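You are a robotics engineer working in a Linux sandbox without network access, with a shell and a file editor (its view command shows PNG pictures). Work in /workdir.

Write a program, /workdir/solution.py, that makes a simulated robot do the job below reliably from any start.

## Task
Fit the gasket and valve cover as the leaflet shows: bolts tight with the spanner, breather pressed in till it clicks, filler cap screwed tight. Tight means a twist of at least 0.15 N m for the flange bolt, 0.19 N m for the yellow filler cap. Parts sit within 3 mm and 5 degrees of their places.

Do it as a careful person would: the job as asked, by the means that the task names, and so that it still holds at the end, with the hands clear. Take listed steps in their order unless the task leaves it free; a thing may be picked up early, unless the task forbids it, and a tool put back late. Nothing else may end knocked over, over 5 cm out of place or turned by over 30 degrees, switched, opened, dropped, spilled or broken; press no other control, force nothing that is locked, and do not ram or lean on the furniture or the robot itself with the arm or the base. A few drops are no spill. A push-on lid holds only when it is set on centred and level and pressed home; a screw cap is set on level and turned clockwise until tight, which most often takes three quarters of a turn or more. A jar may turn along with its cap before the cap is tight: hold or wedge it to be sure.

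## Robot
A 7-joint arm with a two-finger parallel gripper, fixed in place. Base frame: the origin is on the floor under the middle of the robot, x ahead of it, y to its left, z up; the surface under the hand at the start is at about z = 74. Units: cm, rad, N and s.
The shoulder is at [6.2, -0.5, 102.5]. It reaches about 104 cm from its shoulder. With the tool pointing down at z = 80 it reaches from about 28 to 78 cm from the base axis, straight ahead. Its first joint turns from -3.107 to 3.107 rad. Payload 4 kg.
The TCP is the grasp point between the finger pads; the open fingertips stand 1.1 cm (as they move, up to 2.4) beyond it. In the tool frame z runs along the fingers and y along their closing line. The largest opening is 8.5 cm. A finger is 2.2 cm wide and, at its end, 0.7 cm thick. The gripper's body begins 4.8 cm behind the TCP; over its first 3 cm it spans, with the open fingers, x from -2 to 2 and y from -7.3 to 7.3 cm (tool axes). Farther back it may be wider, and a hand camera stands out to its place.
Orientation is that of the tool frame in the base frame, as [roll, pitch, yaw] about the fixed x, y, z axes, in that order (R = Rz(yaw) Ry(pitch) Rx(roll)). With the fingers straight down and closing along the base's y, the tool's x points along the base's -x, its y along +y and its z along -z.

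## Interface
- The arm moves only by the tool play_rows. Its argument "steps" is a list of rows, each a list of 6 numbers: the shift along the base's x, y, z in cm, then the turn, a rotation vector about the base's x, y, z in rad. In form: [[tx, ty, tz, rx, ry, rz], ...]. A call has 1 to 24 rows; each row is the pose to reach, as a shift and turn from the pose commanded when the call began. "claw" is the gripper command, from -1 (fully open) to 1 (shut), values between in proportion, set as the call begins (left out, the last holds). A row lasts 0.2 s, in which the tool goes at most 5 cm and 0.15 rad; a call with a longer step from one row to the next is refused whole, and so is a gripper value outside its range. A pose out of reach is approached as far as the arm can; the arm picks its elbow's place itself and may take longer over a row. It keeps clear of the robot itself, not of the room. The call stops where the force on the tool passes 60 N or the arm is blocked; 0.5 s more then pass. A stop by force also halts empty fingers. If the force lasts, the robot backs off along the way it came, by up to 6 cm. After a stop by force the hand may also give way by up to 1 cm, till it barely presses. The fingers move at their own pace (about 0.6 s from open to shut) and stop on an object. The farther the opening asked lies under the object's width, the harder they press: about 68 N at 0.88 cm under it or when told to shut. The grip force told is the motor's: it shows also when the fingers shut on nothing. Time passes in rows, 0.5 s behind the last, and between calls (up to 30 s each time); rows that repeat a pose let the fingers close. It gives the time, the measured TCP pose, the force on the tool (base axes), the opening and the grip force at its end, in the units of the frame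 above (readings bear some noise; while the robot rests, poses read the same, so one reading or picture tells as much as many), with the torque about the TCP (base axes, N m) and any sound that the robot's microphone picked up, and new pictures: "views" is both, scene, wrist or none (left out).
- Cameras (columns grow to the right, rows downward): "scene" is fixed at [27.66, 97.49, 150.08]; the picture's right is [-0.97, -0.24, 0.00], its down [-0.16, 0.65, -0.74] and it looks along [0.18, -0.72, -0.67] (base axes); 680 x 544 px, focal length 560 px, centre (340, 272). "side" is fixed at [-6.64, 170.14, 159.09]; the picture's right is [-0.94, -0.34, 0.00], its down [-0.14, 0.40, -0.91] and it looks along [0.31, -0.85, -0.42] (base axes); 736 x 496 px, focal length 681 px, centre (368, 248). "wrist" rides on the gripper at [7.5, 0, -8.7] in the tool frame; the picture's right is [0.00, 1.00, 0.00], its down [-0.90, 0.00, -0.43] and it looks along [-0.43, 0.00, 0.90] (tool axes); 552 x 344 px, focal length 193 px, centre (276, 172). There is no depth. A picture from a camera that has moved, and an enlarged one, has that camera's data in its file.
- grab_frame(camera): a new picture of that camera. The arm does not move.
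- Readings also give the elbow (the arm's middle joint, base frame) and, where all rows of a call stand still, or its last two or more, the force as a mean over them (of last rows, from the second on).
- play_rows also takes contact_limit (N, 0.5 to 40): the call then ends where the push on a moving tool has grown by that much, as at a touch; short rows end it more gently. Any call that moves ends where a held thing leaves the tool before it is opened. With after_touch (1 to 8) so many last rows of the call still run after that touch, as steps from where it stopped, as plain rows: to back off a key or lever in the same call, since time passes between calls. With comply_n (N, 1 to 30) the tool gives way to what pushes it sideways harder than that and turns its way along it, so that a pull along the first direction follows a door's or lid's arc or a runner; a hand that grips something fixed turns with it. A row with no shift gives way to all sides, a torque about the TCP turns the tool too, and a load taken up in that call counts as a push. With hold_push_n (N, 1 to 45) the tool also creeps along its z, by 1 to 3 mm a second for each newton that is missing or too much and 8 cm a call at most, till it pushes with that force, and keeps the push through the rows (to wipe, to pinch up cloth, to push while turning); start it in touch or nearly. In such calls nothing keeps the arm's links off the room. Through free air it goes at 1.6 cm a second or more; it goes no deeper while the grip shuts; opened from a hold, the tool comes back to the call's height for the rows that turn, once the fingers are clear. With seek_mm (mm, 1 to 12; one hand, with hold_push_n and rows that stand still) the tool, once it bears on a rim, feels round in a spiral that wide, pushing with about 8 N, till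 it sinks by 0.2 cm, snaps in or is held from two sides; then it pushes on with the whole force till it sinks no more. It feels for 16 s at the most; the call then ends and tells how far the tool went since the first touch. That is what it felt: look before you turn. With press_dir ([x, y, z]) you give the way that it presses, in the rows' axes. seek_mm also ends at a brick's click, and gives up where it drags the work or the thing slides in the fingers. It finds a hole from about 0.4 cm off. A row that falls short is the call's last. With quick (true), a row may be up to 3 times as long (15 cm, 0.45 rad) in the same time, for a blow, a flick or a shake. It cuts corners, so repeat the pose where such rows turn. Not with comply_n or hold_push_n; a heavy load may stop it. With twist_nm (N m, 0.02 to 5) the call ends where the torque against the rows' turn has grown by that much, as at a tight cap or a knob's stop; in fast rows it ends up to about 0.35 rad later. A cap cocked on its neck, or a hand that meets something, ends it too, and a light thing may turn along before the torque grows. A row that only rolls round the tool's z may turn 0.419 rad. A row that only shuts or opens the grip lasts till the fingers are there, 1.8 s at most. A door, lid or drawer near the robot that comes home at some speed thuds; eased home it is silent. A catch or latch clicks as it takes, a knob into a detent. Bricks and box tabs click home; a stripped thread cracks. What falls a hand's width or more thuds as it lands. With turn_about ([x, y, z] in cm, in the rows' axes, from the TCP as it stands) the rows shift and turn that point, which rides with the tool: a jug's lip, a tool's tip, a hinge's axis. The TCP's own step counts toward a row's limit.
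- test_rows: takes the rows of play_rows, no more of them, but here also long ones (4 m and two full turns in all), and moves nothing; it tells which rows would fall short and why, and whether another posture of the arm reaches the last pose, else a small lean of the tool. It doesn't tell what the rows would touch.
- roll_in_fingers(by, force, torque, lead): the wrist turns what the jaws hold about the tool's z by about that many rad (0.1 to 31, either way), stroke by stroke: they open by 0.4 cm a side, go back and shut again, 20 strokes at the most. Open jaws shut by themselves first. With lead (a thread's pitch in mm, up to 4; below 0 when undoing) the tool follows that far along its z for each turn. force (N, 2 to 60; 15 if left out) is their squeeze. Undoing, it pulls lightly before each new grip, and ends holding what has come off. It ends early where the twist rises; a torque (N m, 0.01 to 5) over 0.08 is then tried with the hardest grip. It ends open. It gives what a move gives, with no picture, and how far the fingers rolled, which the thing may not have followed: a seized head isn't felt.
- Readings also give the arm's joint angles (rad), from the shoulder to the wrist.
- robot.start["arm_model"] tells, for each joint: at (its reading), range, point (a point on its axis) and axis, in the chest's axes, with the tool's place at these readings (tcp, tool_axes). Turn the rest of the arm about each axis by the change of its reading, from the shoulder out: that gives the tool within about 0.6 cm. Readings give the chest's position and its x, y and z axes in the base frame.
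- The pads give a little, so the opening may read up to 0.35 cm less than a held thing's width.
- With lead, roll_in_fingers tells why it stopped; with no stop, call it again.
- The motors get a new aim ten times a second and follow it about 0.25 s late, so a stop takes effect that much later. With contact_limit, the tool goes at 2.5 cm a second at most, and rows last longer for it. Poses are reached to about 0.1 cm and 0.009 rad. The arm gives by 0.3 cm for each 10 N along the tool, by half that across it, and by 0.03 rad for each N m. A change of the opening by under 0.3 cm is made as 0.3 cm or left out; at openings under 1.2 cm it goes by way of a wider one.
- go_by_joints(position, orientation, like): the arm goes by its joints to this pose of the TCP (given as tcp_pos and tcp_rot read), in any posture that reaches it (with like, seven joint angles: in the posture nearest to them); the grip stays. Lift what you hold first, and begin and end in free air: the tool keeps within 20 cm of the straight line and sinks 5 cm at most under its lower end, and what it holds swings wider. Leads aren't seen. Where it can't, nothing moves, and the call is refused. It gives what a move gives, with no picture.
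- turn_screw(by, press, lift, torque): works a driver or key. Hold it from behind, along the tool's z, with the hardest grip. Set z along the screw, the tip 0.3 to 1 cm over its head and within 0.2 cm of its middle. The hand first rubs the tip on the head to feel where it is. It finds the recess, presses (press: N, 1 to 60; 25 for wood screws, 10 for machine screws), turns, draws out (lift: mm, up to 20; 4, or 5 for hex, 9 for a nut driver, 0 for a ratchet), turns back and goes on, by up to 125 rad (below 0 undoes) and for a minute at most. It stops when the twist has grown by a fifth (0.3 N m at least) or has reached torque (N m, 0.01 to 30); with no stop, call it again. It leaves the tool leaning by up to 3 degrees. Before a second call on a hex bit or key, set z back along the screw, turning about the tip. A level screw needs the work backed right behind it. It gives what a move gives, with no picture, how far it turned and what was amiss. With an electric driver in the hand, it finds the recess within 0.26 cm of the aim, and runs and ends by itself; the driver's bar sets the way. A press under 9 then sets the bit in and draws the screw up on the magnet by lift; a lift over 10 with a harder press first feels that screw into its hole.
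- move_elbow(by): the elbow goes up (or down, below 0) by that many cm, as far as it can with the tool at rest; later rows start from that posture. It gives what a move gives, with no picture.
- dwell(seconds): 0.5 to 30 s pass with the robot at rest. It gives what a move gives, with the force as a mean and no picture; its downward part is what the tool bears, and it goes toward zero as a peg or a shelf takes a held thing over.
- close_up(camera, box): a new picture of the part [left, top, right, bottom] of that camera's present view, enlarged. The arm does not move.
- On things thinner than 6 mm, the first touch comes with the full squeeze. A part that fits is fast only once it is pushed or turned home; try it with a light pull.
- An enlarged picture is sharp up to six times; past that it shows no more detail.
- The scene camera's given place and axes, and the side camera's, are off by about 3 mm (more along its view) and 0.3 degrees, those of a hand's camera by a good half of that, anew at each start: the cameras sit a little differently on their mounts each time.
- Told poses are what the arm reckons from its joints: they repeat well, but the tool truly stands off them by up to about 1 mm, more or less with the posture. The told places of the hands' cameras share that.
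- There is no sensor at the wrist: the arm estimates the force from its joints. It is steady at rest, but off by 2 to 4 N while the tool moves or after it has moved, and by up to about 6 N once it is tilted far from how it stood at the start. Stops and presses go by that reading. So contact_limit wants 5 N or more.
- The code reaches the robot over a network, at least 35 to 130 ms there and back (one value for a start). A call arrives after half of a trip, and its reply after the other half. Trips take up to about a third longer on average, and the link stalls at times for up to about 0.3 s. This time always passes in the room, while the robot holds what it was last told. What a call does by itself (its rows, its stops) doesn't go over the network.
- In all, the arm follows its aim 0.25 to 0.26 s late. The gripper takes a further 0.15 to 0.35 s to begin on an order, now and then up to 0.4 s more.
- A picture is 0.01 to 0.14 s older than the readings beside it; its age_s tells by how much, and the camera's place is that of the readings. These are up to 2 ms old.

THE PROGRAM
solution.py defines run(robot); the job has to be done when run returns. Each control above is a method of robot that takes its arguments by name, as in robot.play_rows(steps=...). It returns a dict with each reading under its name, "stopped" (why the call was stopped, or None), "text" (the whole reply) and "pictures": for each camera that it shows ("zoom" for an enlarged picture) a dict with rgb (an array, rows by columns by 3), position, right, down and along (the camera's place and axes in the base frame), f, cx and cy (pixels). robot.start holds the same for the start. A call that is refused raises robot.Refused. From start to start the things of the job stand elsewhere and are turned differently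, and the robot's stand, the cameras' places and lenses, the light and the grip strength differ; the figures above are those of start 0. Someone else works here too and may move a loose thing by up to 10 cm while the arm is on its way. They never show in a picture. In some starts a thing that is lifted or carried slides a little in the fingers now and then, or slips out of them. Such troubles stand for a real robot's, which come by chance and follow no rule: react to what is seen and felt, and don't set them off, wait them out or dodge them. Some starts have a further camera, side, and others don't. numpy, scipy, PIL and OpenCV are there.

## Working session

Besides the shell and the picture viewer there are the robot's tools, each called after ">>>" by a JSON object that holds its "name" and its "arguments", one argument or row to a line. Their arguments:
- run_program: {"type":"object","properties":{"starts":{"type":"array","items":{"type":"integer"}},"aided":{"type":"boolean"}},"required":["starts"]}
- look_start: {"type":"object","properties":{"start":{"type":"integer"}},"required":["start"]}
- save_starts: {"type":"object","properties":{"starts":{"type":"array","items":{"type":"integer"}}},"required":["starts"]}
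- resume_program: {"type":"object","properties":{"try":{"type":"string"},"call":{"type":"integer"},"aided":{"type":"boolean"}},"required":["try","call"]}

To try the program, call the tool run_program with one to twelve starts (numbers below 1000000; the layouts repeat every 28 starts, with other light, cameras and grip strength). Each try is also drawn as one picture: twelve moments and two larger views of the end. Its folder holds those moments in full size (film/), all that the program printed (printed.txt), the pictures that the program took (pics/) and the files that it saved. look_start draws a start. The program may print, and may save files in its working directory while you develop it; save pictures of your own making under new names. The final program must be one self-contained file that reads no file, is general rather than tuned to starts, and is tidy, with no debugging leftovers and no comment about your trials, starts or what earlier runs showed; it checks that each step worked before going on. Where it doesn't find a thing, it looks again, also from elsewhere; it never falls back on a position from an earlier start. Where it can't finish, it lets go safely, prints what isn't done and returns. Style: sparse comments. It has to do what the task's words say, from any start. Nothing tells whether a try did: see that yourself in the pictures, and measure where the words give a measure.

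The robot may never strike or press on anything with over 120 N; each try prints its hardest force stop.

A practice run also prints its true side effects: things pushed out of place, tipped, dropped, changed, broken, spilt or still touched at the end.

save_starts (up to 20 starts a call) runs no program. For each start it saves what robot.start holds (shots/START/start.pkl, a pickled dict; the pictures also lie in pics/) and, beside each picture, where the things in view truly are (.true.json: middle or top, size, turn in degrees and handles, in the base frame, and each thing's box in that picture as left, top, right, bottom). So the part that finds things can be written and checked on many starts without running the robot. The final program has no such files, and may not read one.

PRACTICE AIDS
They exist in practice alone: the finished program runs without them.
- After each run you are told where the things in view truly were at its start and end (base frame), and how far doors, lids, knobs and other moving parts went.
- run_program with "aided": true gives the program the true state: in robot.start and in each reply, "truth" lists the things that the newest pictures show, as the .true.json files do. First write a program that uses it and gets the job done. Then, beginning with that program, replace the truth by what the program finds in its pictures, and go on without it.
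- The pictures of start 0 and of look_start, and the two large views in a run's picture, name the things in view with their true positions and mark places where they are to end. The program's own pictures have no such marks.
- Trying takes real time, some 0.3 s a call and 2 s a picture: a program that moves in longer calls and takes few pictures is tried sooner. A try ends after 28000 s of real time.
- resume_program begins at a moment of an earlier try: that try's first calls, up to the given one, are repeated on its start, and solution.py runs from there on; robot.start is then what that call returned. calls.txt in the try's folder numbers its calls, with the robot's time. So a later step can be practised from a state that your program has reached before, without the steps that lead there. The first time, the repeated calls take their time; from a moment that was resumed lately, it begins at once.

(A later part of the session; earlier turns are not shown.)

```bash
cd /workdir && wc -l src/*.py && cat src/a_base.py src/b_arm.py
```

```text
   114 src/a_base.py
   348 src/b_arm.py
   200 src/c_fit.py
   195 src/c_match.py
   204 src/d_parts.py
   126 src/e_see.py
   221 src/f_bench.py
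   181 src/g_holds.py
   346 src/h_hand.py
   485 src/i_job.py
   114 src/z_dev.py
  2534 total
from contextlib import suppress
from functools import lru_cache, partial
from itertools import islice, product

import numpy as np
import cv2
from scipy.optimize import least_squares, minimize
from scipy.ndimage import gaussian_filter, maximum_filter
from scipy.spatial import ConvexHull
from scipy.spatial.transform import Rotation

X, Y, Z = np.eye(3)
ORIGIN = np.zeros(3)


# ---------------------------------------------------------------- geometry

def unit(v):
    v = np.asarray(v, float)
    return v / np.linalg.norm(v, axis=-1, keepdims=True)


def wrap(a, period=2 * np.pi):
    return (a + period / 2) % period - period / 2


def rot(v):
    return cv2.Rodrigues(np.asarray(v, float))[0]


def rotvec(R):
    return Rotation.from_matrix(R).as_rotvec()


def heading(a):
    return np.array([np.cos(a), np.sin(a), 0.0])


def bearing(v):
    return float(np.arctan2(v[1], v[0]))


class Pose:
    def __init__(self, p=(0, 0, 0), R=None):
        self.p = np.array(p, float)
        self.R = np.eye(3) if R is None else np.array(R, float)

    def __mul__(self, other):
        return Pose(self(other.p), self.R @ other.R)

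    def __call__(self, points):
        return np.asarray(points, float) @ self.R.T + self.p

    def inv(self):
        return Pose(-self.R.T @ self.p, self.R.T)

    def shifted(self, d):
        return Pose(self.p + d, self.R)

    def at_height(self, z):
        return Pose([self.p[0], self.p[1], z], self.R)

    def turned(self, v, about=None):
        about = self.p if about is None else np.asarray(about, float)
        R = rot(v)
        return Pose(about + R @ (self.p - about), R @ self.R)

    @property
    def yaw(self):
        return bearing(self.R[:, 0])


def flat(p, yaw):
    return Pose(p, rot(Z * yaw))


def down(p, yaw):
    """Fingers straight down, the hand camera standing out towards yaw."""
    x = heading(yaw)
    return Pose(p, np.column_stack([x, np.cross(-Z, x), -Z]))


class View:
    def __init__(self, picture, correction=None):
        axes = np.column_stack([picture[k] for k in ("right", "down", "along")])
        u, _, vt = np.linalg.svd(axes)
        self.told = Pose(picture["position"], u @ vt)
        self.pose = self.told if correction is None else self.told * correction
        self.f = float(picture["f"])
        self.c = np.array([picture["cx"], picture["cy"]], float) - 0.5
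        self.rgb = np.ascontiguousarray(picture["rgb"], dtype=np.uint8)
        self.size = np.array(self.rgb.shape[1::-1])

    def project(self, points):
        q = (np.asarray(points, float) - self.pose.p) @ self.pose.R
        return self.c + self.f * q[..., :2] / np.maximum(q[..., 2:], 0.1)

    def ray(self, uv):
        q = (np.asarray(uv, float) - self.c) / self.f
        return unit(np.concatenate([q, np.ones_like(q[..., :1])], -1) @ self.pose.R.T)

    def on_level(self, uv, z):
        d = self.ray(uv)
        return self.pose.p + d * (z - self.pose.p[2]) / d[..., 2:]

    def inside(self, uv, margin=0):
        return np.all((uv >= margin) & (uv <= self.size - 1 - margin), axis=-1)

    def plan(self, frame, half, step):
        """The picture redrawn on the xy plane of frame: columns along x, rows along y."""
        xs, ys = (np.arange(-round(h / step), round(h / step) + 1) * step for h in half)
        gx, gy = np.meshgrid(xs, ys)
        uv = self.project(frame(np.stack([gx, gy, 0 * gx], -1))).astype(np.float32)
        return cv2.remap(self.rgb, uv[..., 0], uv[..., 1], cv2.INTER_LINEAR), self.inside(uv)


# ---------------------------------------------------------------- the arm's shape

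SHOULDER = np.array([6.0, 0.0, 102.47])
UPPER_ARM = np.array([0.0, -1.18, 42.07])
FOREARM = np.array([0.0, 1.30, 31.44])
HAND_LENGTH = 30.94
JOINT_LOW = np.array([-3.05, -2.19, -3.05, 0.08, -3.05, -2.04, -3.05])
JOINT_HIGH = np.array([3.05, 2.19, 3.05, 2.53, 3.05, 2.04, 3.05])
LEVERS = np.array([70, 70, 40, 50, 35, 35, 12])
FULLY_OPEN = 8.5
GIVE = 0.03  # cm for each newton along the tool


class Trouble(Exception):
    """A step went wrong and may be tried again."""


class Missing(Trouble):
    """A thing was looked for all over, in vain."""


class Askew(Trouble):
    """The spanner stands on edge or leans on something."""


def fingertip(width):
    """How far the fingertips stand beyond the TCP at this opening."""
    return np.sqrt(5.71 ** 2 - (width / 2 - 0.62) ** 2) - 3.32


def forward(q):
    R = rot(Z * q[0]) @ rot(Y * q[1])
    elbow = SHOULDER + R @ UPPER_ARM
    R = R @ rot(-Z * q[2]) @ rot(Y * q[3])
    wrist = elbow + R @ FOREARM
    R = R @ rot(-Z * q[4]) @ rot(Y * q[5]) @ rot(Z * (np.pi - q[6]))
    return elbow, wrist, Pose(wrist + R[:, 2] * HAND_LENGTH, R)


def inverse(pose, swivel):
    """The postures that reach pose with the third joint at swivel."""
    w = pose.p - pose.R[:, 2] * HAND_LENGTH - SHOULDER
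    twist = rot(-Z * swivel)
    u = UPPER_ARM @ twist
    k = (w @ w - u @ u - FOREARM @ FOREARM) / 2 - u[1] * FOREARM[1]
    k /= FOREARM[2] * np.hypot(u[0], u[2])
    if abs(k) > 1:
        return []
    bend = np.arctan2(u[0], u[2]) + np.arccos(k)
    lower = twist @ rot(Y * bend)
    v = UPPER_ARM + lower @ FOREARM
    out = w[0] ** 2 + w[1] ** 2 - v[1] ** 2
    if out <= 0:
        return []
    q1 = bearing(w) - np.arctan2(v[1], np.sqrt(out))
    q2 = np.arctan2(np.sqrt(out), w[2]) - np.arctan2(v[0], v[2])
    W = (rot(Z * q1) @ rot(Y * q2) @ lower).T @ pose.R
    q5, q6 = -np.arctan2(W[1, 2], W[0, 2]), np.arccos(np.clip(W[2, 2], -1, 1))
    q7 = np.pi - np.arctan2(W[2, 1], -W[2, 0])
    return [wrap(np.array([q1, q2, swivel, bend, q5 + flip, sign * q6, q7 + flip]))
            for flip, sign in ((0, 1), (np.pi, -1))]


def slack(q):
    return min((q - JOINT_LOW).min(), (JOINT_HIGH - q).min())


def awkwardness(q):
    room = np.minimum(q - JOINT_LOW, JOINT_HIGH - q)
    return (0.6 * abs(q[2]) + 12 * np.sum(np.maximum(0.45 - room, 0) ** 2)
            + 30 * max(0.3 - abs(q[5]), 0) ** 2 + 0.15 * abs(q[4]))


def posture(pose, margin=0.12):
    """The easiest posture for pose, or None."""
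    best = None
    for swivel in (0, 0.35, -0.35, 0.7, -0.7, 1.1, -1.1):
        if best is not None and awkwardness(best) < 0.6 * abs(swivel):
            break
        for q in inverse(pose, swivel):
            if slack(q) > margin and (best is None or awkwardness(q) < awkwardness(best)):
                best = q
    return best


def follow(q, poses, margin=0.06):
    """The posture after passing through poses from q, or None where a joint runs out."""
    for pose in poses:
        options = inverse(pose, q[2])
        if not options:
            return None
        nearest = min(options, key=lambda o: np.abs(o - q).max())
        if np.abs(nearest - q).max() > 1.0 or slack(nearest) < margin:
            return None
        q = nearest
    return q


def straightened(q0, q1, depth=3):
    """Postures on from q0 to q1, between which joint moves keep the tool near the straight line."""
    q, aim = (q0 + q1) / 2, (forward(q0)[2].p + forward(q1)[2].p) / 2
    if not depth or (np.linalg.norm(forward(q)[2].p - aim) < 3.5 and np.abs(q1 - q0)[:6].max() < 1.5):
        return [q1]
    for _ in range(5):
        p = forward(q)[2].p
        J = np.column_stack([(forward(q + 1e-4 * e)[2].p - p) / 1e-4 for e in np.eye(7)])
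        q = np.clip(q + J.T @ np.linalg.solve(J @ J.T + 30 * np.eye(3), aim - p), JOINT_LOW + 0.2, JOINT_HIGH - 0.2)
    return straightened(q0, q, depth - 1) + straightened(q, q1, depth - 1)


def between(a, b, n):
    d, v = b.p - a.p, rotvec(b.R @ a.R.T)
    return [a.turned(v * k / n).shifted(d * k / n) for k in range(1, n + 1)]


def stepped(a, b, step, turn):
    n = max(np.linalg.norm(b.p - a.p) / step, np.linalg.norm(rotvec(b.R @ a.R.T)) / turn, 1)
    return between(a, b, int(np.ceil(n)))


def balls(xs, ys, zs, radius):
    points = np.stack(np.meshgrid(xs, ys, zs), -1).reshape(-1, 3)
    return np.column_stack([points, np.full(len(points), radius)])


def carried(pose, spheres):
    return np.column_stack([pose(spheres[:, :3]), spheres[:, 3]])


HAND_BODY = np.vstack([
    balls([0], [-2, 0, 2], [-6.8], 2.1), balls([0], [0], [-9.5, -12], 4.0),
    balls([0], [0], [-16, -20, -24, -28], 4.9), balls([8.1], [0], [-10], 2.1),
    balls([5.5], [0], [-11.3], 1.2), balls([-5], [0], [-9.4, -11], 2.2),
    balls([5.5], [-3, 0, 3], [-16.5, -19], 2.6)])


@lru_cache(maxsize=64)
def hand_spheres(width):
    """Spheres (x, y, z, radius) that fill the hand, in the tool frame."""
    h, tip, sides = width / 2, fingertip(width), np.array([-1, 1])
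    knuckle, hinge = np.array([h + 2.5, tip - 5.0]), np.array([5.5 + 0.25 * h, -6.4])
    parts = [HAND_BODY,
             balls(np.linspace(-0.77, 0.77, 5), sides * (h + 0.33), tip - np.arange(0.33, 3.8, 0.45), 0.33),
             balls([-0.4, 0.4], sides * (h + 0.95), tip - np.arange(1.05, 4, 0.5), 0.37),
             balls([-1.2, 0, 1.2], sides * (h + 0.8), [tip - 4.5, tip - 5.7], 0.8)]
    for t in np.linspace(0, 1, 5):
        y, z = knuckle + t * (hinge - knuckle)
        parts.append(balls(sides * (0.6 + 0.4 * t), sides * y, [z], 0.85 + 0.25 * t))
    parts.append(balls([-0.8, 0.8], sides * (4.5 + 0.35 * h), [-8.2], 1.4))
    return np.vstack(parts)


class Boxes:
    """Obstacles, each given as a frame and two opposite corners in it."""

    def __init__(self, items):
        self.centre = np.array([f((np.array(lo) + hi) / 2) for f, lo, hi in items])
        self.half = np.array([(np.array(hi) - lo) / 2 for _, lo, hi in items])
        self.R = np.array([f.R for f, _, _ in items])

    def gaps(self, spheres, first=0):
        d = np.abs((spheres[None, :, :3] - self.centre[:, None]) @ self.R) - self.half[:, None]
        d = np.linalg.norm(np.maximum(d, 0), axis=2) + np.minimum(d.max(2), 0)
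        return d[first:].min(0) - spheres[:, 3]

    def hit(self, origin, rays):
        """How far each ray goes till it meets a box, and which box that is."""
        depth, which = np.full(rays.shape[:-1], np.inf), np.full(rays.shape[:-1], -1)
        for k, (centre, half, R) in enumerate(zip(self.centre, self.half, self.R)):
            slope = 1 / (rays @ R + 1e-9)
            middle, reach = (centre - origin) @ R * slope, half * np.abs(slope)
            enter, leave = (middle - reach).max(-1), (middle + reach).min(-1)
            nearer = (enter > 0) & (enter <= leave) & (enter < depth)
            depth[nearer], which[nearer] = enter[nearer], k
        return depth, which

    def to_arm(self, q, spheres):
        elbow, wrist, tool = forward(q)
        links = np.column_stack([np.linspace(elbow, wrist, 7), np.full(7, 6.0)])
        return self.gaps(np.vstack([carried(tool, spheres), links])).min()


# ---------------------------------------------------------------- moving and looking

class Arm:
    def __init__(self, robot):
        self.robot, self.heard, self.dropped = robot, "", False
        self.note(robot.start)
        self.aim = self.pose
        self.cameras = {name: View(p) for name, p in robot.start["pictures"].items()}
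        self.told_mount = self.pose.inv() * self.cameras["wrist"].told
        self.correction = {name: Pose() for name in self.cameras}
        self.gain = {name: np.ones(3) for name in self.cameras}

    @property
    def mount(self):
        return self.told_mount * self.correction["wrist"]

    def note(self, reply):
        self.reply = reply
        self.pose = Pose(reply["tcp_pos"], Rotation.from_euler("xyz", reply["tcp_rot"]).as_matrix())
        self.q = np.array(reply["joint angles"])
        self.opening = reply["opening"]
        self.heard += reply["text"].partition("heard:")[2].partition("\n")[0]
        self.dropped |= "left the tool" in reply["text"]
        self.force, self.torque = np.array(reply["ft_force"]), np.array(reply["torque"])
        return reply

    def call(self, name, **arguments):
        reply = self.note(getattr(self.robot, name)(**arguments))
        self.aim = self.pose
        return reply["stopped"]

    def play(self, poses, **options):
        """Runs through poses, one to a row where they are near enough; returns why it stopped, or None."""
        poses = [p for a, b in zip([self.aim] + poses, poses) for p in stepped(a, b, 4.5, 0.14)]
        for first in range(0, len(poses), 24):
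            part = poses[first:first + 24]
            steps = [np.r_[p.p - self.aim.p, rotvec(p.R @ self.aim.R.T)].tolist() for p in part]
            reply = self.note(self.robot.play_rows(steps=steps, **options))
            self.aim = part[-1]
            short = "out of reach" in reply["text"]
            if reply["stopped"] or short or "seek_mm" in options:
                self.aim = self.pose
            elif "hold_push_n" in options:
                self.aim = self.aim.at_height(self.pose.p[2] - GIVE * options["hold_push_n"])
            if reply["stopped"] or short:
                return reply["stopped"] or "out of reach"
        return None

    def line(self, goal, step=2.5, turn=0.12, **options):
        return self.play(stepped(self.aim, goal, step, turn) + [goal], **options)

    def shift(self, d, **options):
        return self.line(self.aim.shifted(d), **options)

    def lift(self, goal, **options):
        """Rises to goal in as many pulls as it takes: at full stretch the shoulder barely lifts a load."""
        for _ in range(5):
            stop = self.line(goal, **options)
            if not stop or "blocked" not in stop:
                return stop
        return None

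    @property
    def roll(self):
        """The upright hand's yaw, counted from where its camera points away from the shoulder."""
        return wrap(self.pose.yaw - bearing(self.pose.p - SHOULDER))

    def roll_to(self, roll, **options):
        angles = np.linspace(0, roll - self.roll, int(abs(roll - self.roll) / 0.138) + 2)
        return self.play([self.aim.turned(Z * a) for a in np.r_[angles[1:], angles[-1]]], **options)

    def settle(self, goal, tip=(0, 0, 2), **options):
        """Goes to goal and trims the aim until the point tip of the tool is there."""
        stop = self.line(goal, **options)
        for _ in range(2):
            miss = goal(tip) - self.pose(tip)
            if stop or np.abs(miss).max() < 0.06:
                break
            stop = self.play([self.aim.shifted(np.clip(miss, -0.2, 0.2))] * 2)
        return stop

    def grip(self, width):
        self.play([self.aim] * 3, claw=float(np.clip(1 - 2 * width / FULLY_OPEN, -1, 1)))
        return self.opening

    def swing(self, goal, q):
        angles = Rotation.from_matrix(goal.R).as_euler("xyz")
        try:
            stop = self.call("go_by_joints", position=goal.p.tolist(), orientation=angles.tolist(), like=q.tolist())
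            self.aim = self.pose if stop else goal
        except self.robot.Refused as refusal:
            say("refused", refusal, self.q, q)  # DEV
            way = np.linspace(self.q, q, int(np.abs(q - self.q).sum() / 0.04) + 2)
            stop = self.play([forward(at)[2] for at in way[1:]] + [goal], contact_limit=25)
        if stop:
            raise Trouble("the arm was stopped on its way: %s" % stop)

    def route(self, goal, q, obstacles, spheres):
        """A clear way that rises at either end as far as needed, as (first pose, postures, last pose); or None."""
        def raised(pose, at, height):
            inwards = -heading(bearing(pose.p - SHOULDER))
            for pull in (0, 0.25, -0.25, 0.6):
                up = pose.shifted(height * (Z + pull * inwards))
                there = follow(at, between(pose, up, 3), 0.02) if height else at
                if there is not None:
                    return height, up, there, obstacles.to_arm(there, spheres)
            return None

        starts, ends = ([r for r in (raised(p, at, h) for h in (0, 5, 10, 16, 24, 32)) if r]
                        for p, at in ((self.aim, self.q), (goal, q)))
        routes = sorted(((a, b) for a in starts for b in ends), key=lambda r: r[0][0] + r[1][0])
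        for (_, start, q0, gap0), (_, end, q1, gap1) in routes:
            stops = straightened(q0, q1)
            way = [at for a, b in zip([q0] + stops, stops)
                   for at in np.linspace(a, b, int((np.abs(b - a) * LEVERS).max() / 2) + 2)]
            gone = 0.3 * np.arange(len(way))
            wanted = np.minimum(3.0, np.minimum(gap0 + gone, gap1 + gone[::-1]) - 0.3)
            if all(obstacles.to_arm(at, spheres) >= gap for at, gap in zip(way, wanted)):
                return start, stops if np.abs(q1 - q0).max() > 0.25 else [], end
        return None

    def go(self, goal, obstacles, q, load=np.zeros((0, 4))):
        """Travels to goal, to arrive in the posture q."""
        spheres = np.vstack([hand_spheres(round(self.opening, 1)), load])
        for _ in range(3):
            route = self.route(goal, q, obstacles, spheres)
            if route or self.shift(4 * Z, contact_limit=25):
                break
        if not route:
            raise Trouble("there is no clear way for the arm")
        start, stops, end = route
        if start.p[2] > self.aim.p[2] + 1 and self.lift(start):
            raise Trouble("the arm could not rise")
        for at in stops:
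            self.swing(end if at is stops[-1] else forward(at)[2], at)
        if not stops and self.line(end) or end.p[2] > goal.p[2] + 1 and self.line(goal):
            raise Trouble("the arm was stopped on its way")
        if np.linalg.norm(self.pose.p - goal.p) > 0.5 or np.linalg.norm(rotvec(self.pose.R @ goal.R.T)) > 0.05:
            raise Trouble("the arm did not reach its pose")

    def snap(self, points, camera="wrist", margin=0.0):
        """An enlarged picture that shows the points with margin (cm) around them."""
        view = self.cameras[camera]
        view.pose = self.pose * self.mount if camera == "wrist" else view.told * self.correction[camera]
        points = np.atleast_2d(points)
        uv = np.clip(view.project(points) + 0.5, 0, view.size)
        pad = margin * view.f / max(((points - view.pose.p) @ view.pose.R[:, 2]).min(), 3)
        low, high = uv.min(0) - pad, uv.max(0) + pad
        half = view.size * np.clip(((high - low) / view.size).max(), 1 / 6, 1) / 2
        middle = np.clip((low + high) / 2, half, view.size - half)
        box = [int(round(v)) for v in np.r_[middle - half, middle + half]]
        reply = self.robot.close_up(camera=camera, box=box)
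        view = View(reply["pictures"]["zoom"], self.correction[camera])
        view.rgb = np.clip(view.rgb * self.gain[camera], 0, 255).astype(np.uint8)
        view.tool, view.opening = self.pose, self.opening
        dev_picture(reply, view, camera)  # DEV
        return view

    def eye(self, target, distance, yaw, tilt):
        """The tool pose from which the hand camera sees target clear of the fingers, tilted from straight above."""
        ahead = 0.14
        sight = np.array([-np.sin(ahead), 0, np.cos(ahead)])
        pose = down(ORIGIN, yaw).turned(np.cross(heading(yaw), Z) * ahead).turned(tilt)
        return pose.shifted(target - pose(self.mount.p + distance * sight))
```

```bash
cd /workdir && cat src/d_parts.py src/g_holds.py
```

```text
# ---------------------------------------------------------------- how the things look

BENCH_COLOUR = np.array([0.430, 0.333, 0.237])


def ramp(x, zero, one):
    return np.clip((x - zero) / (one - zero), 0, 1)


def hues(rgb):
    """Logarithms of red over green and of green over blue."""
    c = np.log(cv2.GaussianBlur(rgb.astype(np.float32), (0, 0), 0.6) + 3)
    return c[..., 0] - c[..., 1], c[..., 1] - c[..., 2]


def greenness(rgb):
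    u, v = hues(rgb)
    return v - u


def brightness(rgb):
    level = cv2.GaussianBlur(rgb.astype(np.float32).mean(-1), (0, 0), 0.5)
    return level / (np.percentile(level[::4, ::4], 75) + 1)


def green_cue(rgb):
    u, v = hues(rgb)
    return ramp(u, -0.12, -0.35) * (v > -0.05)


def yellow_cue(rgb):
    u, v = hues(rgb)
    return ramp(1 - 1.5 * np.exp(-v), 0.0, 0.3) * ramp(v - 1.3 * u, 0.02, 0.2)


def grey_cue(rgb):
    u, v = hues(rgb)
    return ramp(np.abs(u) + np.abs(v), 0.5, 0.15)


def steel_cue(rgb):
    """Grey, and a shade greener than the cover's alloy."""
    return grey_cue(rgb) * (1 + 15 * np.clip(cv2.blur(greenness(rgb), (3, 3)), -0.05, 0.06))


def metal_cue(rgb):
    return grey_cue(rgb) * ramp(brightness(rgb), 0.25, 0.5)


def black_cue(rgb):
    return grey_cue(rgb) * ramp(brightness(rgb), 0.95, 0.65)


def cork_cue(rgb):
    u, v = hues(rgb)
    return ramp(u + v, 0.66, 0.82) * ramp(v - u, 0.0, 0.1) * ramp(v - u, 0.5, 0.35)


def hole_cue(rgb):
    return -1.2 * np.log(brightness(rgb) + 0.35)


def dark_cue(rgb):
    u, v = hues(rgb)
    return 2 * hole_cue(rgb) - np.abs(u) - np.abs(v)


def finger_cue(rgb):
    return 2.0 * np.dstack(hues(rgb) + (0.5 * np.log(brightness(rgb) + 0.5),))


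def any_edge(rgb):
    return 3.5 * np.dstack(hues(rgb) + (np.log(brightness(rgb) + 0.4),))


# ---------------------------------------------------------------- the things' shapes, in cm

def finger_pieces(width, pose):
    h, tip, pieces = width / 2, fingertip(width), []
    arc = np.linspace(0, np.pi / 2, 5)
    edge = [(s * (0.65 + 0.45 * np.cos(a)), tip - 0.45 + 0.45 * np.sin(a)) for s in (-1, 1) for a in arc]
    edge += [(-1.1, tip - 3.75), (1.1, tip - 3.75)]
    for side in (np.array([1, -1, 1]), np.ones(3)):
        pieces += [side * [(x, y, z) for x, z in edge for y in (h, h + 0.65)],
                   side * np.vstack([cuboid((-0.75, h + 0.6, tip - 4), (0.75, h + 1.3, tip - 1.2)),
                                     cuboid((-0.75, h + 0.6, tip - 4), (0.75, h + 1.1, tip - 0.65))]),
                   side * cuboid((-1.4, h + 0.1, tip - 6.5), (1.4, h + 3.3, tip - 4.2)),
                   side * cuboid((-2.0, h + 0.1, tip - 8.0), (2.0, h + 1.4, tip - 3.8))]
    return [pose(piece) for piece in pieces]


BOLT_HOLES = np.array([[-6.4, 9.5], [6.4, -5.5], [-6.4, -9.5], [6.4, 5.5]])


def ears(low, high, radius=1.15):
    return [np.vstack([post(x, y, [(low, radius), (high, radius)], 24),
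                       cuboid((0.7 * x, y - 0.95, low), (x, y + 0.95, high))]) for x, y in BOLT_HOLES]


HEAD_HEIGHT = 7.8
HEAD = Shape([cuboid((-5.5, -13, -6.5), (5.5, 13, 0), 0.2)] + ears(-2.0, 0, 1.12), metal_cue,
             [circle([x, y, 0], 0.37) for x, y in BOLT_HOLES], hole_cue)

GASKET_THICK = 0.3
GASKET = Shape([cuboid((-5.4, -12.9, 0), (-4.05, 12.9, 0.3)) * s for s in ([1, 1, 1], [-1, 1, 1])]
               + [cuboid((-5.4, 11.35, 0), (5.4, 12.9, 0.3)) * s for s in ([1, 1, 1], [1, -1, 1])]
               + ears(0, 0.3, 1.17), any_edge)

BOSS_HEIGHT = 3.4
FILLER = np.array([0.0, 8.1, 4.4])
GROMMET = np.array([0.0, -8.6, 4.0])
COVER = Shape([cuboid((-4.55, -11.8, 0), (4.55, 11.8, 3.4), 0.2), cuboid((-5.4, -12.9, 0), (5.4, 12.9, 0.5), 0.15),
               cuboid((-2, -4.3, 3), (2, 3.7, 5.4), 0.2), post(*FILLER[:2], [(3, 2.1), (FILLER[2], 2.05)])]
              + ears(0, BOSS_HEIGHT, 1.12), metal_cue,
              [circle([x, y, BOSS_HEIGHT], 0.39) for x, y in BOLT_HOLES] + [circle(GROMMET, 1.03)], hole_cue)

# A bolt's x runs from the underside of its flange to its tip, the breather's from its shoulder down its spigot.
BOLT = Shape([rod([(-0.82, 0.574), (-0.1, 0.574)], 6), rod([(-0.12, 0.66), (0, 0.66)]),
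              rod([(0, 0.28), (4.2, 0.28), (4.3, 0.19)])], yellow_cue)
BOLT_HEAD = Shape(BOLT.pieces[:2], yellow_cue)
BREATHER = Shape([rod([(-2.0, 0.92), (0, 0.92)]), rod([(0, 0.585), (1.05, 0.585), (1.2, 0.47)]),
                  rod([(-3.0, 0.43), (-1.9, 0.43)]), rod([(-3.4, 0.41), (-2.97, 0.515)])], dark_cue)

CAP_RIM = np.array([(2.4 + 0.2 * np.cos(6 * a)) * heading(a) for a in np.radians(np.arange(-30, 31, 6))] + [(0, 0, 0)])
CAP = Shape([np.vstack([CAP_RIM + Z * 1.02, CAP_RIM + Z * 2.08]) @ rot(Z * k * np.pi / 3) for k in range(6)]
            + [cuboid((-2.14, -0.56, 2), (2.14, 0.56, 3.38), 0.2), post(0, 0, [(0, 1.35), (0.25, 1.58), (1.1, 1.58)])],
            yellow_cue)


def face(outline):
    return np.array([(x, y, 0.0) for x, y in outline])


# The spanner's sides mirror the bench, so only its top counts. Its origin lies between the jaws, its shaft along -x.
JAW_ANGLE = np.radians(15)
JAWS = [face(o) * [1, s, 1] @ rot(Z * JAW_ANGLE).T for s in (-1, 1) for o in (
    [(-1.24, 0), (-1.24, 0.54), (-0.47, 1.02), (-0.47, 0)], [(-0.47, 0.3), (-0.47, 1.02), (-0.22, 0.52)],
    [(-0.47, 0.52), (-0.47, 1.02), (0.24, 1.06), (0.82, 0.77), (0.89, 0.52)])]
SPANNER = Shape(JAWS + [face([(-14.1, -0.3), (-14.1, 0.3), (-1.1, 0.5), (-1.1, -0.5)]), circle([-14.8, 0, 0], 0.77)],
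                steel_cue)

# All that can be told of a spanner that stands on edge or leans on something.
STICK = Shape([rod([(-8.2, 0.6), (8.2, 0.6)], 8)])

# The leaflet's upper corner, from the middle of its foot.
LEAFLET = np.array([12.7, 21.0, 27.7])

BLOCK = Shape(rims=[circle([0, y, 0], 0.35) for y in (-6, -2, 2, 6)], rim_cue=hole_cue)

TABLE = 74.0
FLAT_FREEDOM = (1.0, 1.0, 0, 0, 0, 0.25)
ABOUT, OVER = Pose(R=rot(Z * np.pi)), Pose(R=rot(X * np.pi))


class Part:
    """A loose thing: its shape, what makes it stand out, how well it must fit, and the ways it usually lies."""

    def __init__(self, name, shape, cue, sure, rests, count=1):
        self.name, self.shape, self.cue, self.sure, self.rests, self.count = name, shape, cue, sure, rests, count
        _, self.breadth, self.size = np.sort(np.ptp(shape.points, axis=0))
        self.large = self.size > 20
        self.round = shape in (BOLT, BREATHER, STICK)
        self.freedom = np.add(FLAT_FREEDOM, (0, 0, 0, 0.4 * (shape is BOLT), 0, 0))
        self.askew = self.freedom + (0, 0, 0.3, 0.08 * (shape not in (SPANNER, BREATHER)), 0.08, 0)
        self.skin, self.normals = skin(shape.pieces, 240 if self.large else 120)
        self.specks = np.column_stack([self.skin, np.zeros(len(self.skin))])

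    def twins(self, pose):
        """The poses in which it would show much the same outline."""
        turns = np.arange(12) * np.pi / 6 if self.shape is CAP else (0, np.pi)
        sides = (Pose(), OVER) if self.shape in (CAP, SPANNER) else (Pose(),)
        middle = Pose(self.shape.middle * (X + Z))
        return [pose * middle * side * Pose(R=rot(Z * a)) * middle.inv() for side in sides for a in turns]

    def plain(self, pose):
        """The pose without a roll that makes no difference or cannot be seen."""
        if self.shape is GASKET:
            return pose if pose.R[2, 2] > 0 else pose * Pose(GASKET_THICK * Z) * OVER
        if not self.round and self.shape is not SPANNER:
            return pose
        x = pose.R[:, 0]
        y = unit(np.cross(Z, x) + 1e-6 * pose.R[:, 1]) * (1 if self.round else np.sign(pose.R[2, 2]))
        return Pose(pose.p, np.column_stack([x, y, np.cross(x, y)]))

    def apart(self, a, b):
        """How far the thing's ends lie apart between two poses."""
        points = self.shape.points * (X if self.round else 1)
        return np.linalg.norm(a(points) - b(points), axis=1).max()

    def boxes(self, pose):
        return [(pose, piece.min(0), piece.max(0)) for piece in self.shape.pieces + self.shape.rims[-1:]]


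gasket = Part("gasket", GASKET, cork_cue, 0.5, [Pose(Z * (TABLE + z)) for z in (1.4, HEAD_HEIGHT, 0)])
cover = Part("cover", COVER, metal_cue, 0.5, [Pose(Z * TABLE)])
bolt = Part("bolt", BOLT, yellow_cue, 0.7, [Pose(Z * (TABLE + 0.66), rot(Y * 0.09))], len(BOLT_HOLES))
spanner = Part("spanner", SPANNER, grey_cue, 0.55,
               [Pose(Z * (TABLE + z)) * side for z in (2.03, 0.48) for side in (Pose(), OVER)])
breather = Part("breather", BREATHER, black_cue, 0.6, [Pose(Z * (TABLE + 0.93))])
cap = Part("filler cap", CAP, yellow_cue, 0.75, [Pose(Z * TABLE)])
stick = Part("spanner", STICK, None, 0.48, [Pose(Z * (TABLE + 0.6), rot(X * 0.55))])
PARTS = (gasket, cover, bolt, spanner, breather, cap)


# ---------------------------------------------------------------- ways to hold things

UPRIGHT = rot(Y * np.pi / 2)
HOVER = 4.0


def pinch(at, yaw, lean, width):
    """The tool pose whose pads reach down to the point at, the hand leaning towards its camera."""
    pose = down(ORIGIN, yaw).turned(np.cross(Z, heading(yaw)) * lean)
    middle, corner = pose([[0.65 * np.clip(k * lean, -1, 1), 0, fingertip(width) - 0.45] for k in (1.2, 1e3)])
    return pose.shifted(at - np.r_[middle[:2], corner[2] - 0.45])


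def between_pads(point, width, depth):
    return abs(point[0]) < 0.9 and point[2] < fingertip(width) - depth


class Hold:
    """tool is the grasp in the thing's frame, held the thing in the tool's frame once the jaws have squared it.

    A hold that is not direct serves only to lay the thing down somewhere better.
    """

    def __init__(self, tool, width, gape, cost, squared=None, direct=True):
        self.tool, self.width, self.gape, self.cost, self.direct = tool, width, gape, cost, direct
        self.held = (squared or tool).inv()


def gasket_holds():
    walls = [(x, y, side * np.pi / 2, 1.35, cost + (side * y > 0)) for side in (-1, 1)
             for x, y, cost in ((-4.72, 4.3, 0), (-4.72, -4.3, 0), (4.72, 0, 1))]
    ends = [(0, y, yaw, 1.55, 3) for y in (-12.1, 12.1) for yaw in (0, np.pi)]
    for (x, y, yaw, width, cost), lean in product(walls + ends, (0, -0.3, 0.3, -0.6)):
        direct = abs(lean) < 0.4 and cost < 3
        yield Hold(pinch([x, y, -0.1], yaw, lean, width), width, 3.0, cost + 3 * abs(lean), direct=direct)
        yield Hold(pinch([x, y, 0.07], yaw, lean, width), width, width + 0.9, 2 + cost + 5 * abs(lean), direct=direct)


def cover_holds():
    for lean in np.radians([0, -8, 8, -16, 16, -24, 24, -32, 32, -40, -48]):
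        for quarter in range(4):
            width, gape, cost = (4.0, 6.2, 0) if quarter % 2 else (8.0, FULLY_OPEN, 2.5)
            yield Hold(pinch([0, -0.3, 3.65], quarter * np.pi / 2, lean, width), width, gape, cost + 3 * abs(lean))


def cap_holds():
    for yaw, lean, skew in product((0, np.pi), (0, -0.25, 0.25, -0.5, 0.5, -0.75), (0, 0.35, -0.35)):
        square = pinch([0, 0, 2.3], yaw, lean, 1.2)
        yield Hold(flat(ORIGIN, skew) * square, 1.2, 3.0 + 2 * abs(skew), 2 * abs(lean) + 3 * abs(skew), square)
    for k, lean in product(range(12), np.arange(-11, 13) * np.pi / 12):
        width, tool = (4.6, 5.15)[k % 2], pinch(ORIGIN, k * np.pi / 6, lean, 5)
        tool = tool.shifted(1.55 * Z - tool(Z * (fingertip(width) - 0.75)))
        yield Hold(tool, width, width + 1.6, 1.5 + k % 2 + 2 * abs(lean), direct=abs(lean) < 0.8)


def spanner_holds():
    for side in (Pose(), OVER):
        for x, lean in ((-5.2, 0.0), (-5.2, 0.3), (-5.2, 0.45), (-5.2, 0.6), (-7.4, -0.35), (-9.0, -0.55), (-9.0, -0.75)):
            yield Hold(side * pinch([x, 0, -0.71], 0, lean, 0.9), 0.9, 2.6, abs(lean))
        for x, yaw, lean, roll, depth, gape in product((-7.4, -5.2, -9.8, -2.8, -12.4), (0, np.pi), (0, -0.3, 0.3, -0.6, 0.6),
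                                                       (0, 0.1, -0.1), (0.7, 0.41, 0.24), (2.6, 1.7)):
            square = pinch([x, 0, -depth], yaw, lean, 0.8)
            cost = 5 + 0.3 * abs(x + 7) + 2 * abs(lean) + 20 * abs(roll) - 3 * depth - gape
            yield Hold(side * Pose(R=rot(X * roll)) * square, 1.0 + 0.03 * x, gape, cost, side * square, direct=False)


def stick_holds():
    for x, yaw, lean, roll, depth, gape in product((0, -3, 3, -5.5, 5.5), (0, np.pi), (0, -0.45, 0.45, -0.9, 0.9),
                                                   (0, 0.35, -0.35, 0.7, -0.7, 1.1, -1.1), (1.1, 0.6, 0.25), (3.8, 2.4)):
        square = pinch([x, 0, -depth], yaw, lean, 0.65)
        cost = 5 + 0.15 * abs(x) + abs(lean) + 1.5 * abs(roll) - depth - 0.8 * gape
        yield Hold(Pose(R=rot(X * roll)) * square, 0.65, gape, cost, square, direct=False)


def flange_holds():
    """Holds that leave a bolt's shank free, so that it can be let down onto its thread instead of dropped."""
    for (lean, x), depth, room in product(((0.1, -0.5), (0.25, -0.45), (0.4, -0.38), (0.52, -0.33), (0.64, -0.3)),
                                          (0.64, 0.54), (1.3, 0.7)):
        yield Hold(pinch([x, 0, -depth], np.pi, lean, 1.32), 1.32, 1.32 + room, 2 * lean + 10 * (0.64 - depth) + 1.3 - room)


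def rod_holds(sites, ends, direct):
    """Holds across a bolt or breather at sites (x of the pads, x of what they pinch, width, depths), and between its ends.

    Any direct ones are at the first site, with the camera on the side that will be up.
    """
    rolls = [0.1, -0.1, 0.2, -0.2] + list(np.arange(1, 12) * np.pi / 6)
    turns = [(skew, 0) for skew in (0, 0.3, -0.3, 0.6, -0.6)] + [(0, roll) for roll in rolls]
    for (k, (x, pinched, width, depths)), yaw, lean in product(enumerate(sites), (np.pi, 0),
                                                               (1.25, 0.85, 0.5, 0.25, 0.05, -0.25, -0.5, -0.75)):
        place = x + (k == 0) * np.sign(x) * 0.3 * np.sin(2 * abs(lean))
        for depth in depths[:1 if lean > 0.5 else None]:
            square = pinch([place, 0, -depth], yaw, lean, width)
            cost = 0.8 * abs(lean - 0.3) + 4 * (depths[0] - depth) + 1.5 * (k > 0) + (lean > 0.5)
            if k and not between_pads(square.inv()(X * pinched), width, 0.1):
                continue
            for (skew, roll), room in product(turns, (1.3, 0.7)):
                if not (k and abs(skew) > 0.3) and (roll < 0.3 or (depth, room) == (depths[0], 1.3)):
                    yield Hold(Pose(R=rot(X * roll)) * square.turned(Z * skew, X * place), width,
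                               room + 2.2 * np.tan(abs(skew)) + width / np.cos(skew),
                               cost + 4 * abs(skew) + 8 * min(abs(roll), 0.3) + 1.3 - room,
                               square, direct and k == 0 and yaw > 0 and lean > 0)
    length = ends[1] - ends[0]
    for yaw, aside, lean, depth in product((-np.pi / 2, np.pi / 2), (0, -0.35, 0.35, -0.65, 0.65),
                                           (0, -0.12, 0.12, -0.25, 0.25, -0.37, 0.37, -0.5, 0.5, -0.75), (0.5, 0.28, 0.12)):
        tool = pinch([sum(ends) / 2, aside, -depth], yaw, lean, length)
        if between_pads(tool.inv().p, length, 0.03):
            yield Hold(tool, length, length + 1.3, 3.5 + abs(lean) + 2 * abs(aside) - depth, direct=False)


HOLDS = {part: sorted(holds, key=lambda hold: hold.cost) for part, holds in (
    (gasket, gasket_holds()), (cover, cover_holds()), (cap, cap_holds()), (spanner, spanner_holds()),
    (stick, stick_holds()),
    (bolt, [*flange_holds(), *rod_holds([(1.3, 1.3, 0.58, (0.42, 0.3, 0.18)), (3.0, 3.0, 0.58, (0.28, 0.14)),
                                         (4.2, 3.7, 0.58, (0.2, 0.12)), (-0.7, -0.1, 1.32, (0.55, 0.35))],
                                        (-0.83, 4.3), direct=False)]),
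    (breather, rod_holds([(-1.45, -1.0, 1.9, (0.75, 0.5, 0.25)), (-3.4, -3.0, 1.0, (0.7, 0.3)),
                          (1.35, 0.75, 1.17, (0.7, 0.3))], (-3.4, 1.2), direct=True)))}


def way_out(tool):
    """The steepest direction in which the fingers pass by what is between them."""
    return unit(Z - tool.R[:, 1] * tool.R[2, 1])


def ease(pose, obstacles, widths, rise=HOVER, clearance=0.04):
    """How awkward it is to come down to pose, and the posture above it; None if it cannot be done."""
    if pose.R[2, 2] > 0.1 or abs(pose.R[2, 1]) > 0.85:
        return None
    spheres, up = np.vstack([hand_spheres(round(w, 1)) for w in widths]), way_out(pose)
    needed = clearance + 0.6 * ramp(spheres[:, 2], 0.0, -7.0)
    tips = spheres[spheres[:, 2] > 0]
    if obstacles.gaps(carried(pose, tips)).min() < clearance:
        return None
    gaps = obstacles.gaps(carried(pose, spheres)) - needed
    q = posture(pose) if gaps.min() >= 0 else None
    above = None if q is None else follow(q, between(pose, pose.shifted(rise * up), 2))
    if above is None or obstacles.to_arm(q, HAND_BODY) < 0.6 or obstacles.to_arm(above, spheres) < 0.3:
        return None
    passing = min(obstacles.gaps(carried(pose.shifted(d * up), tips)).min() for d in (0.35, rise / 2))
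    tight = max(1.0 - gaps[spheres[:, 2] < -2].min(), 0) + 4 * max(0.35 - passing, 0)
    return (max(awkwardness(q), awkwardness(above)) + tight, above) if passing > min(clearance, 0) else None


def easiest(goals, held, obstacles, widths, **options):
    """The goal to which a held thing is brought most easily, as (cost, goal, posture above it); or None."""
    ways = [(ease(goal * held.inv(), obstacles, widths, **options), goal) for goal in goals]
    return min(((way[0], goal, way[1]) for way, goal in ways if way), key=lambda w: w[0], default=None)


def choose_hold(holds, thing, obstacles, onward, **options):
    """The best of the holds as (cost, hold, posture above it), or None; onward gives a hold's later cost, or None."""
    best, feasible = None, 0
    for hold in holds:
        if best and hold.cost >= best[0] or feasible > 15:
            break
        way = ease(thing * hold.tool, obstacles, (hold.width, hold.gape), **options)
        later = way and onward(hold, obstacles)
        feasible += later is not None
        if later is not None and (not best or hold.cost + way[0] + later < best[0]):
            best = hold.cost + way[0] + later, hold, way[1]
    return best


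def within_grasp(part, thing, obstacles):
    return any(ease(thing * hold.tool, obstacles, (hold.width, hold.gape)) for hold in HOLDS[part])


def touches(points):
    """Tool poses that rest the shut fingertips on any of the points, the most upright first."""
    tilts = [ORIGIN] + [lean * heading(k * np.pi / 4) for lean in (0.2, 0.45, 0.75) for k in range(8)]
    for tilt, point, k in product(tilts, points, range(12)):
        pose = down(ORIGIN, bearing(point) + k * np.pi / 6).turned(tilt)
        tips = pose(hand_spheres(0)[:, :3]) - 0.33 * Z
        yield pose.shifted(point - tips[tips[:, 2] < tips[:, 2].min() + 0.1].mean(0))


def upright_at(point):
    return [Pose(point, rot(Z * a) @ UPRIGHT) for a in np.radians(np.arange(0, 360, 15))]
```

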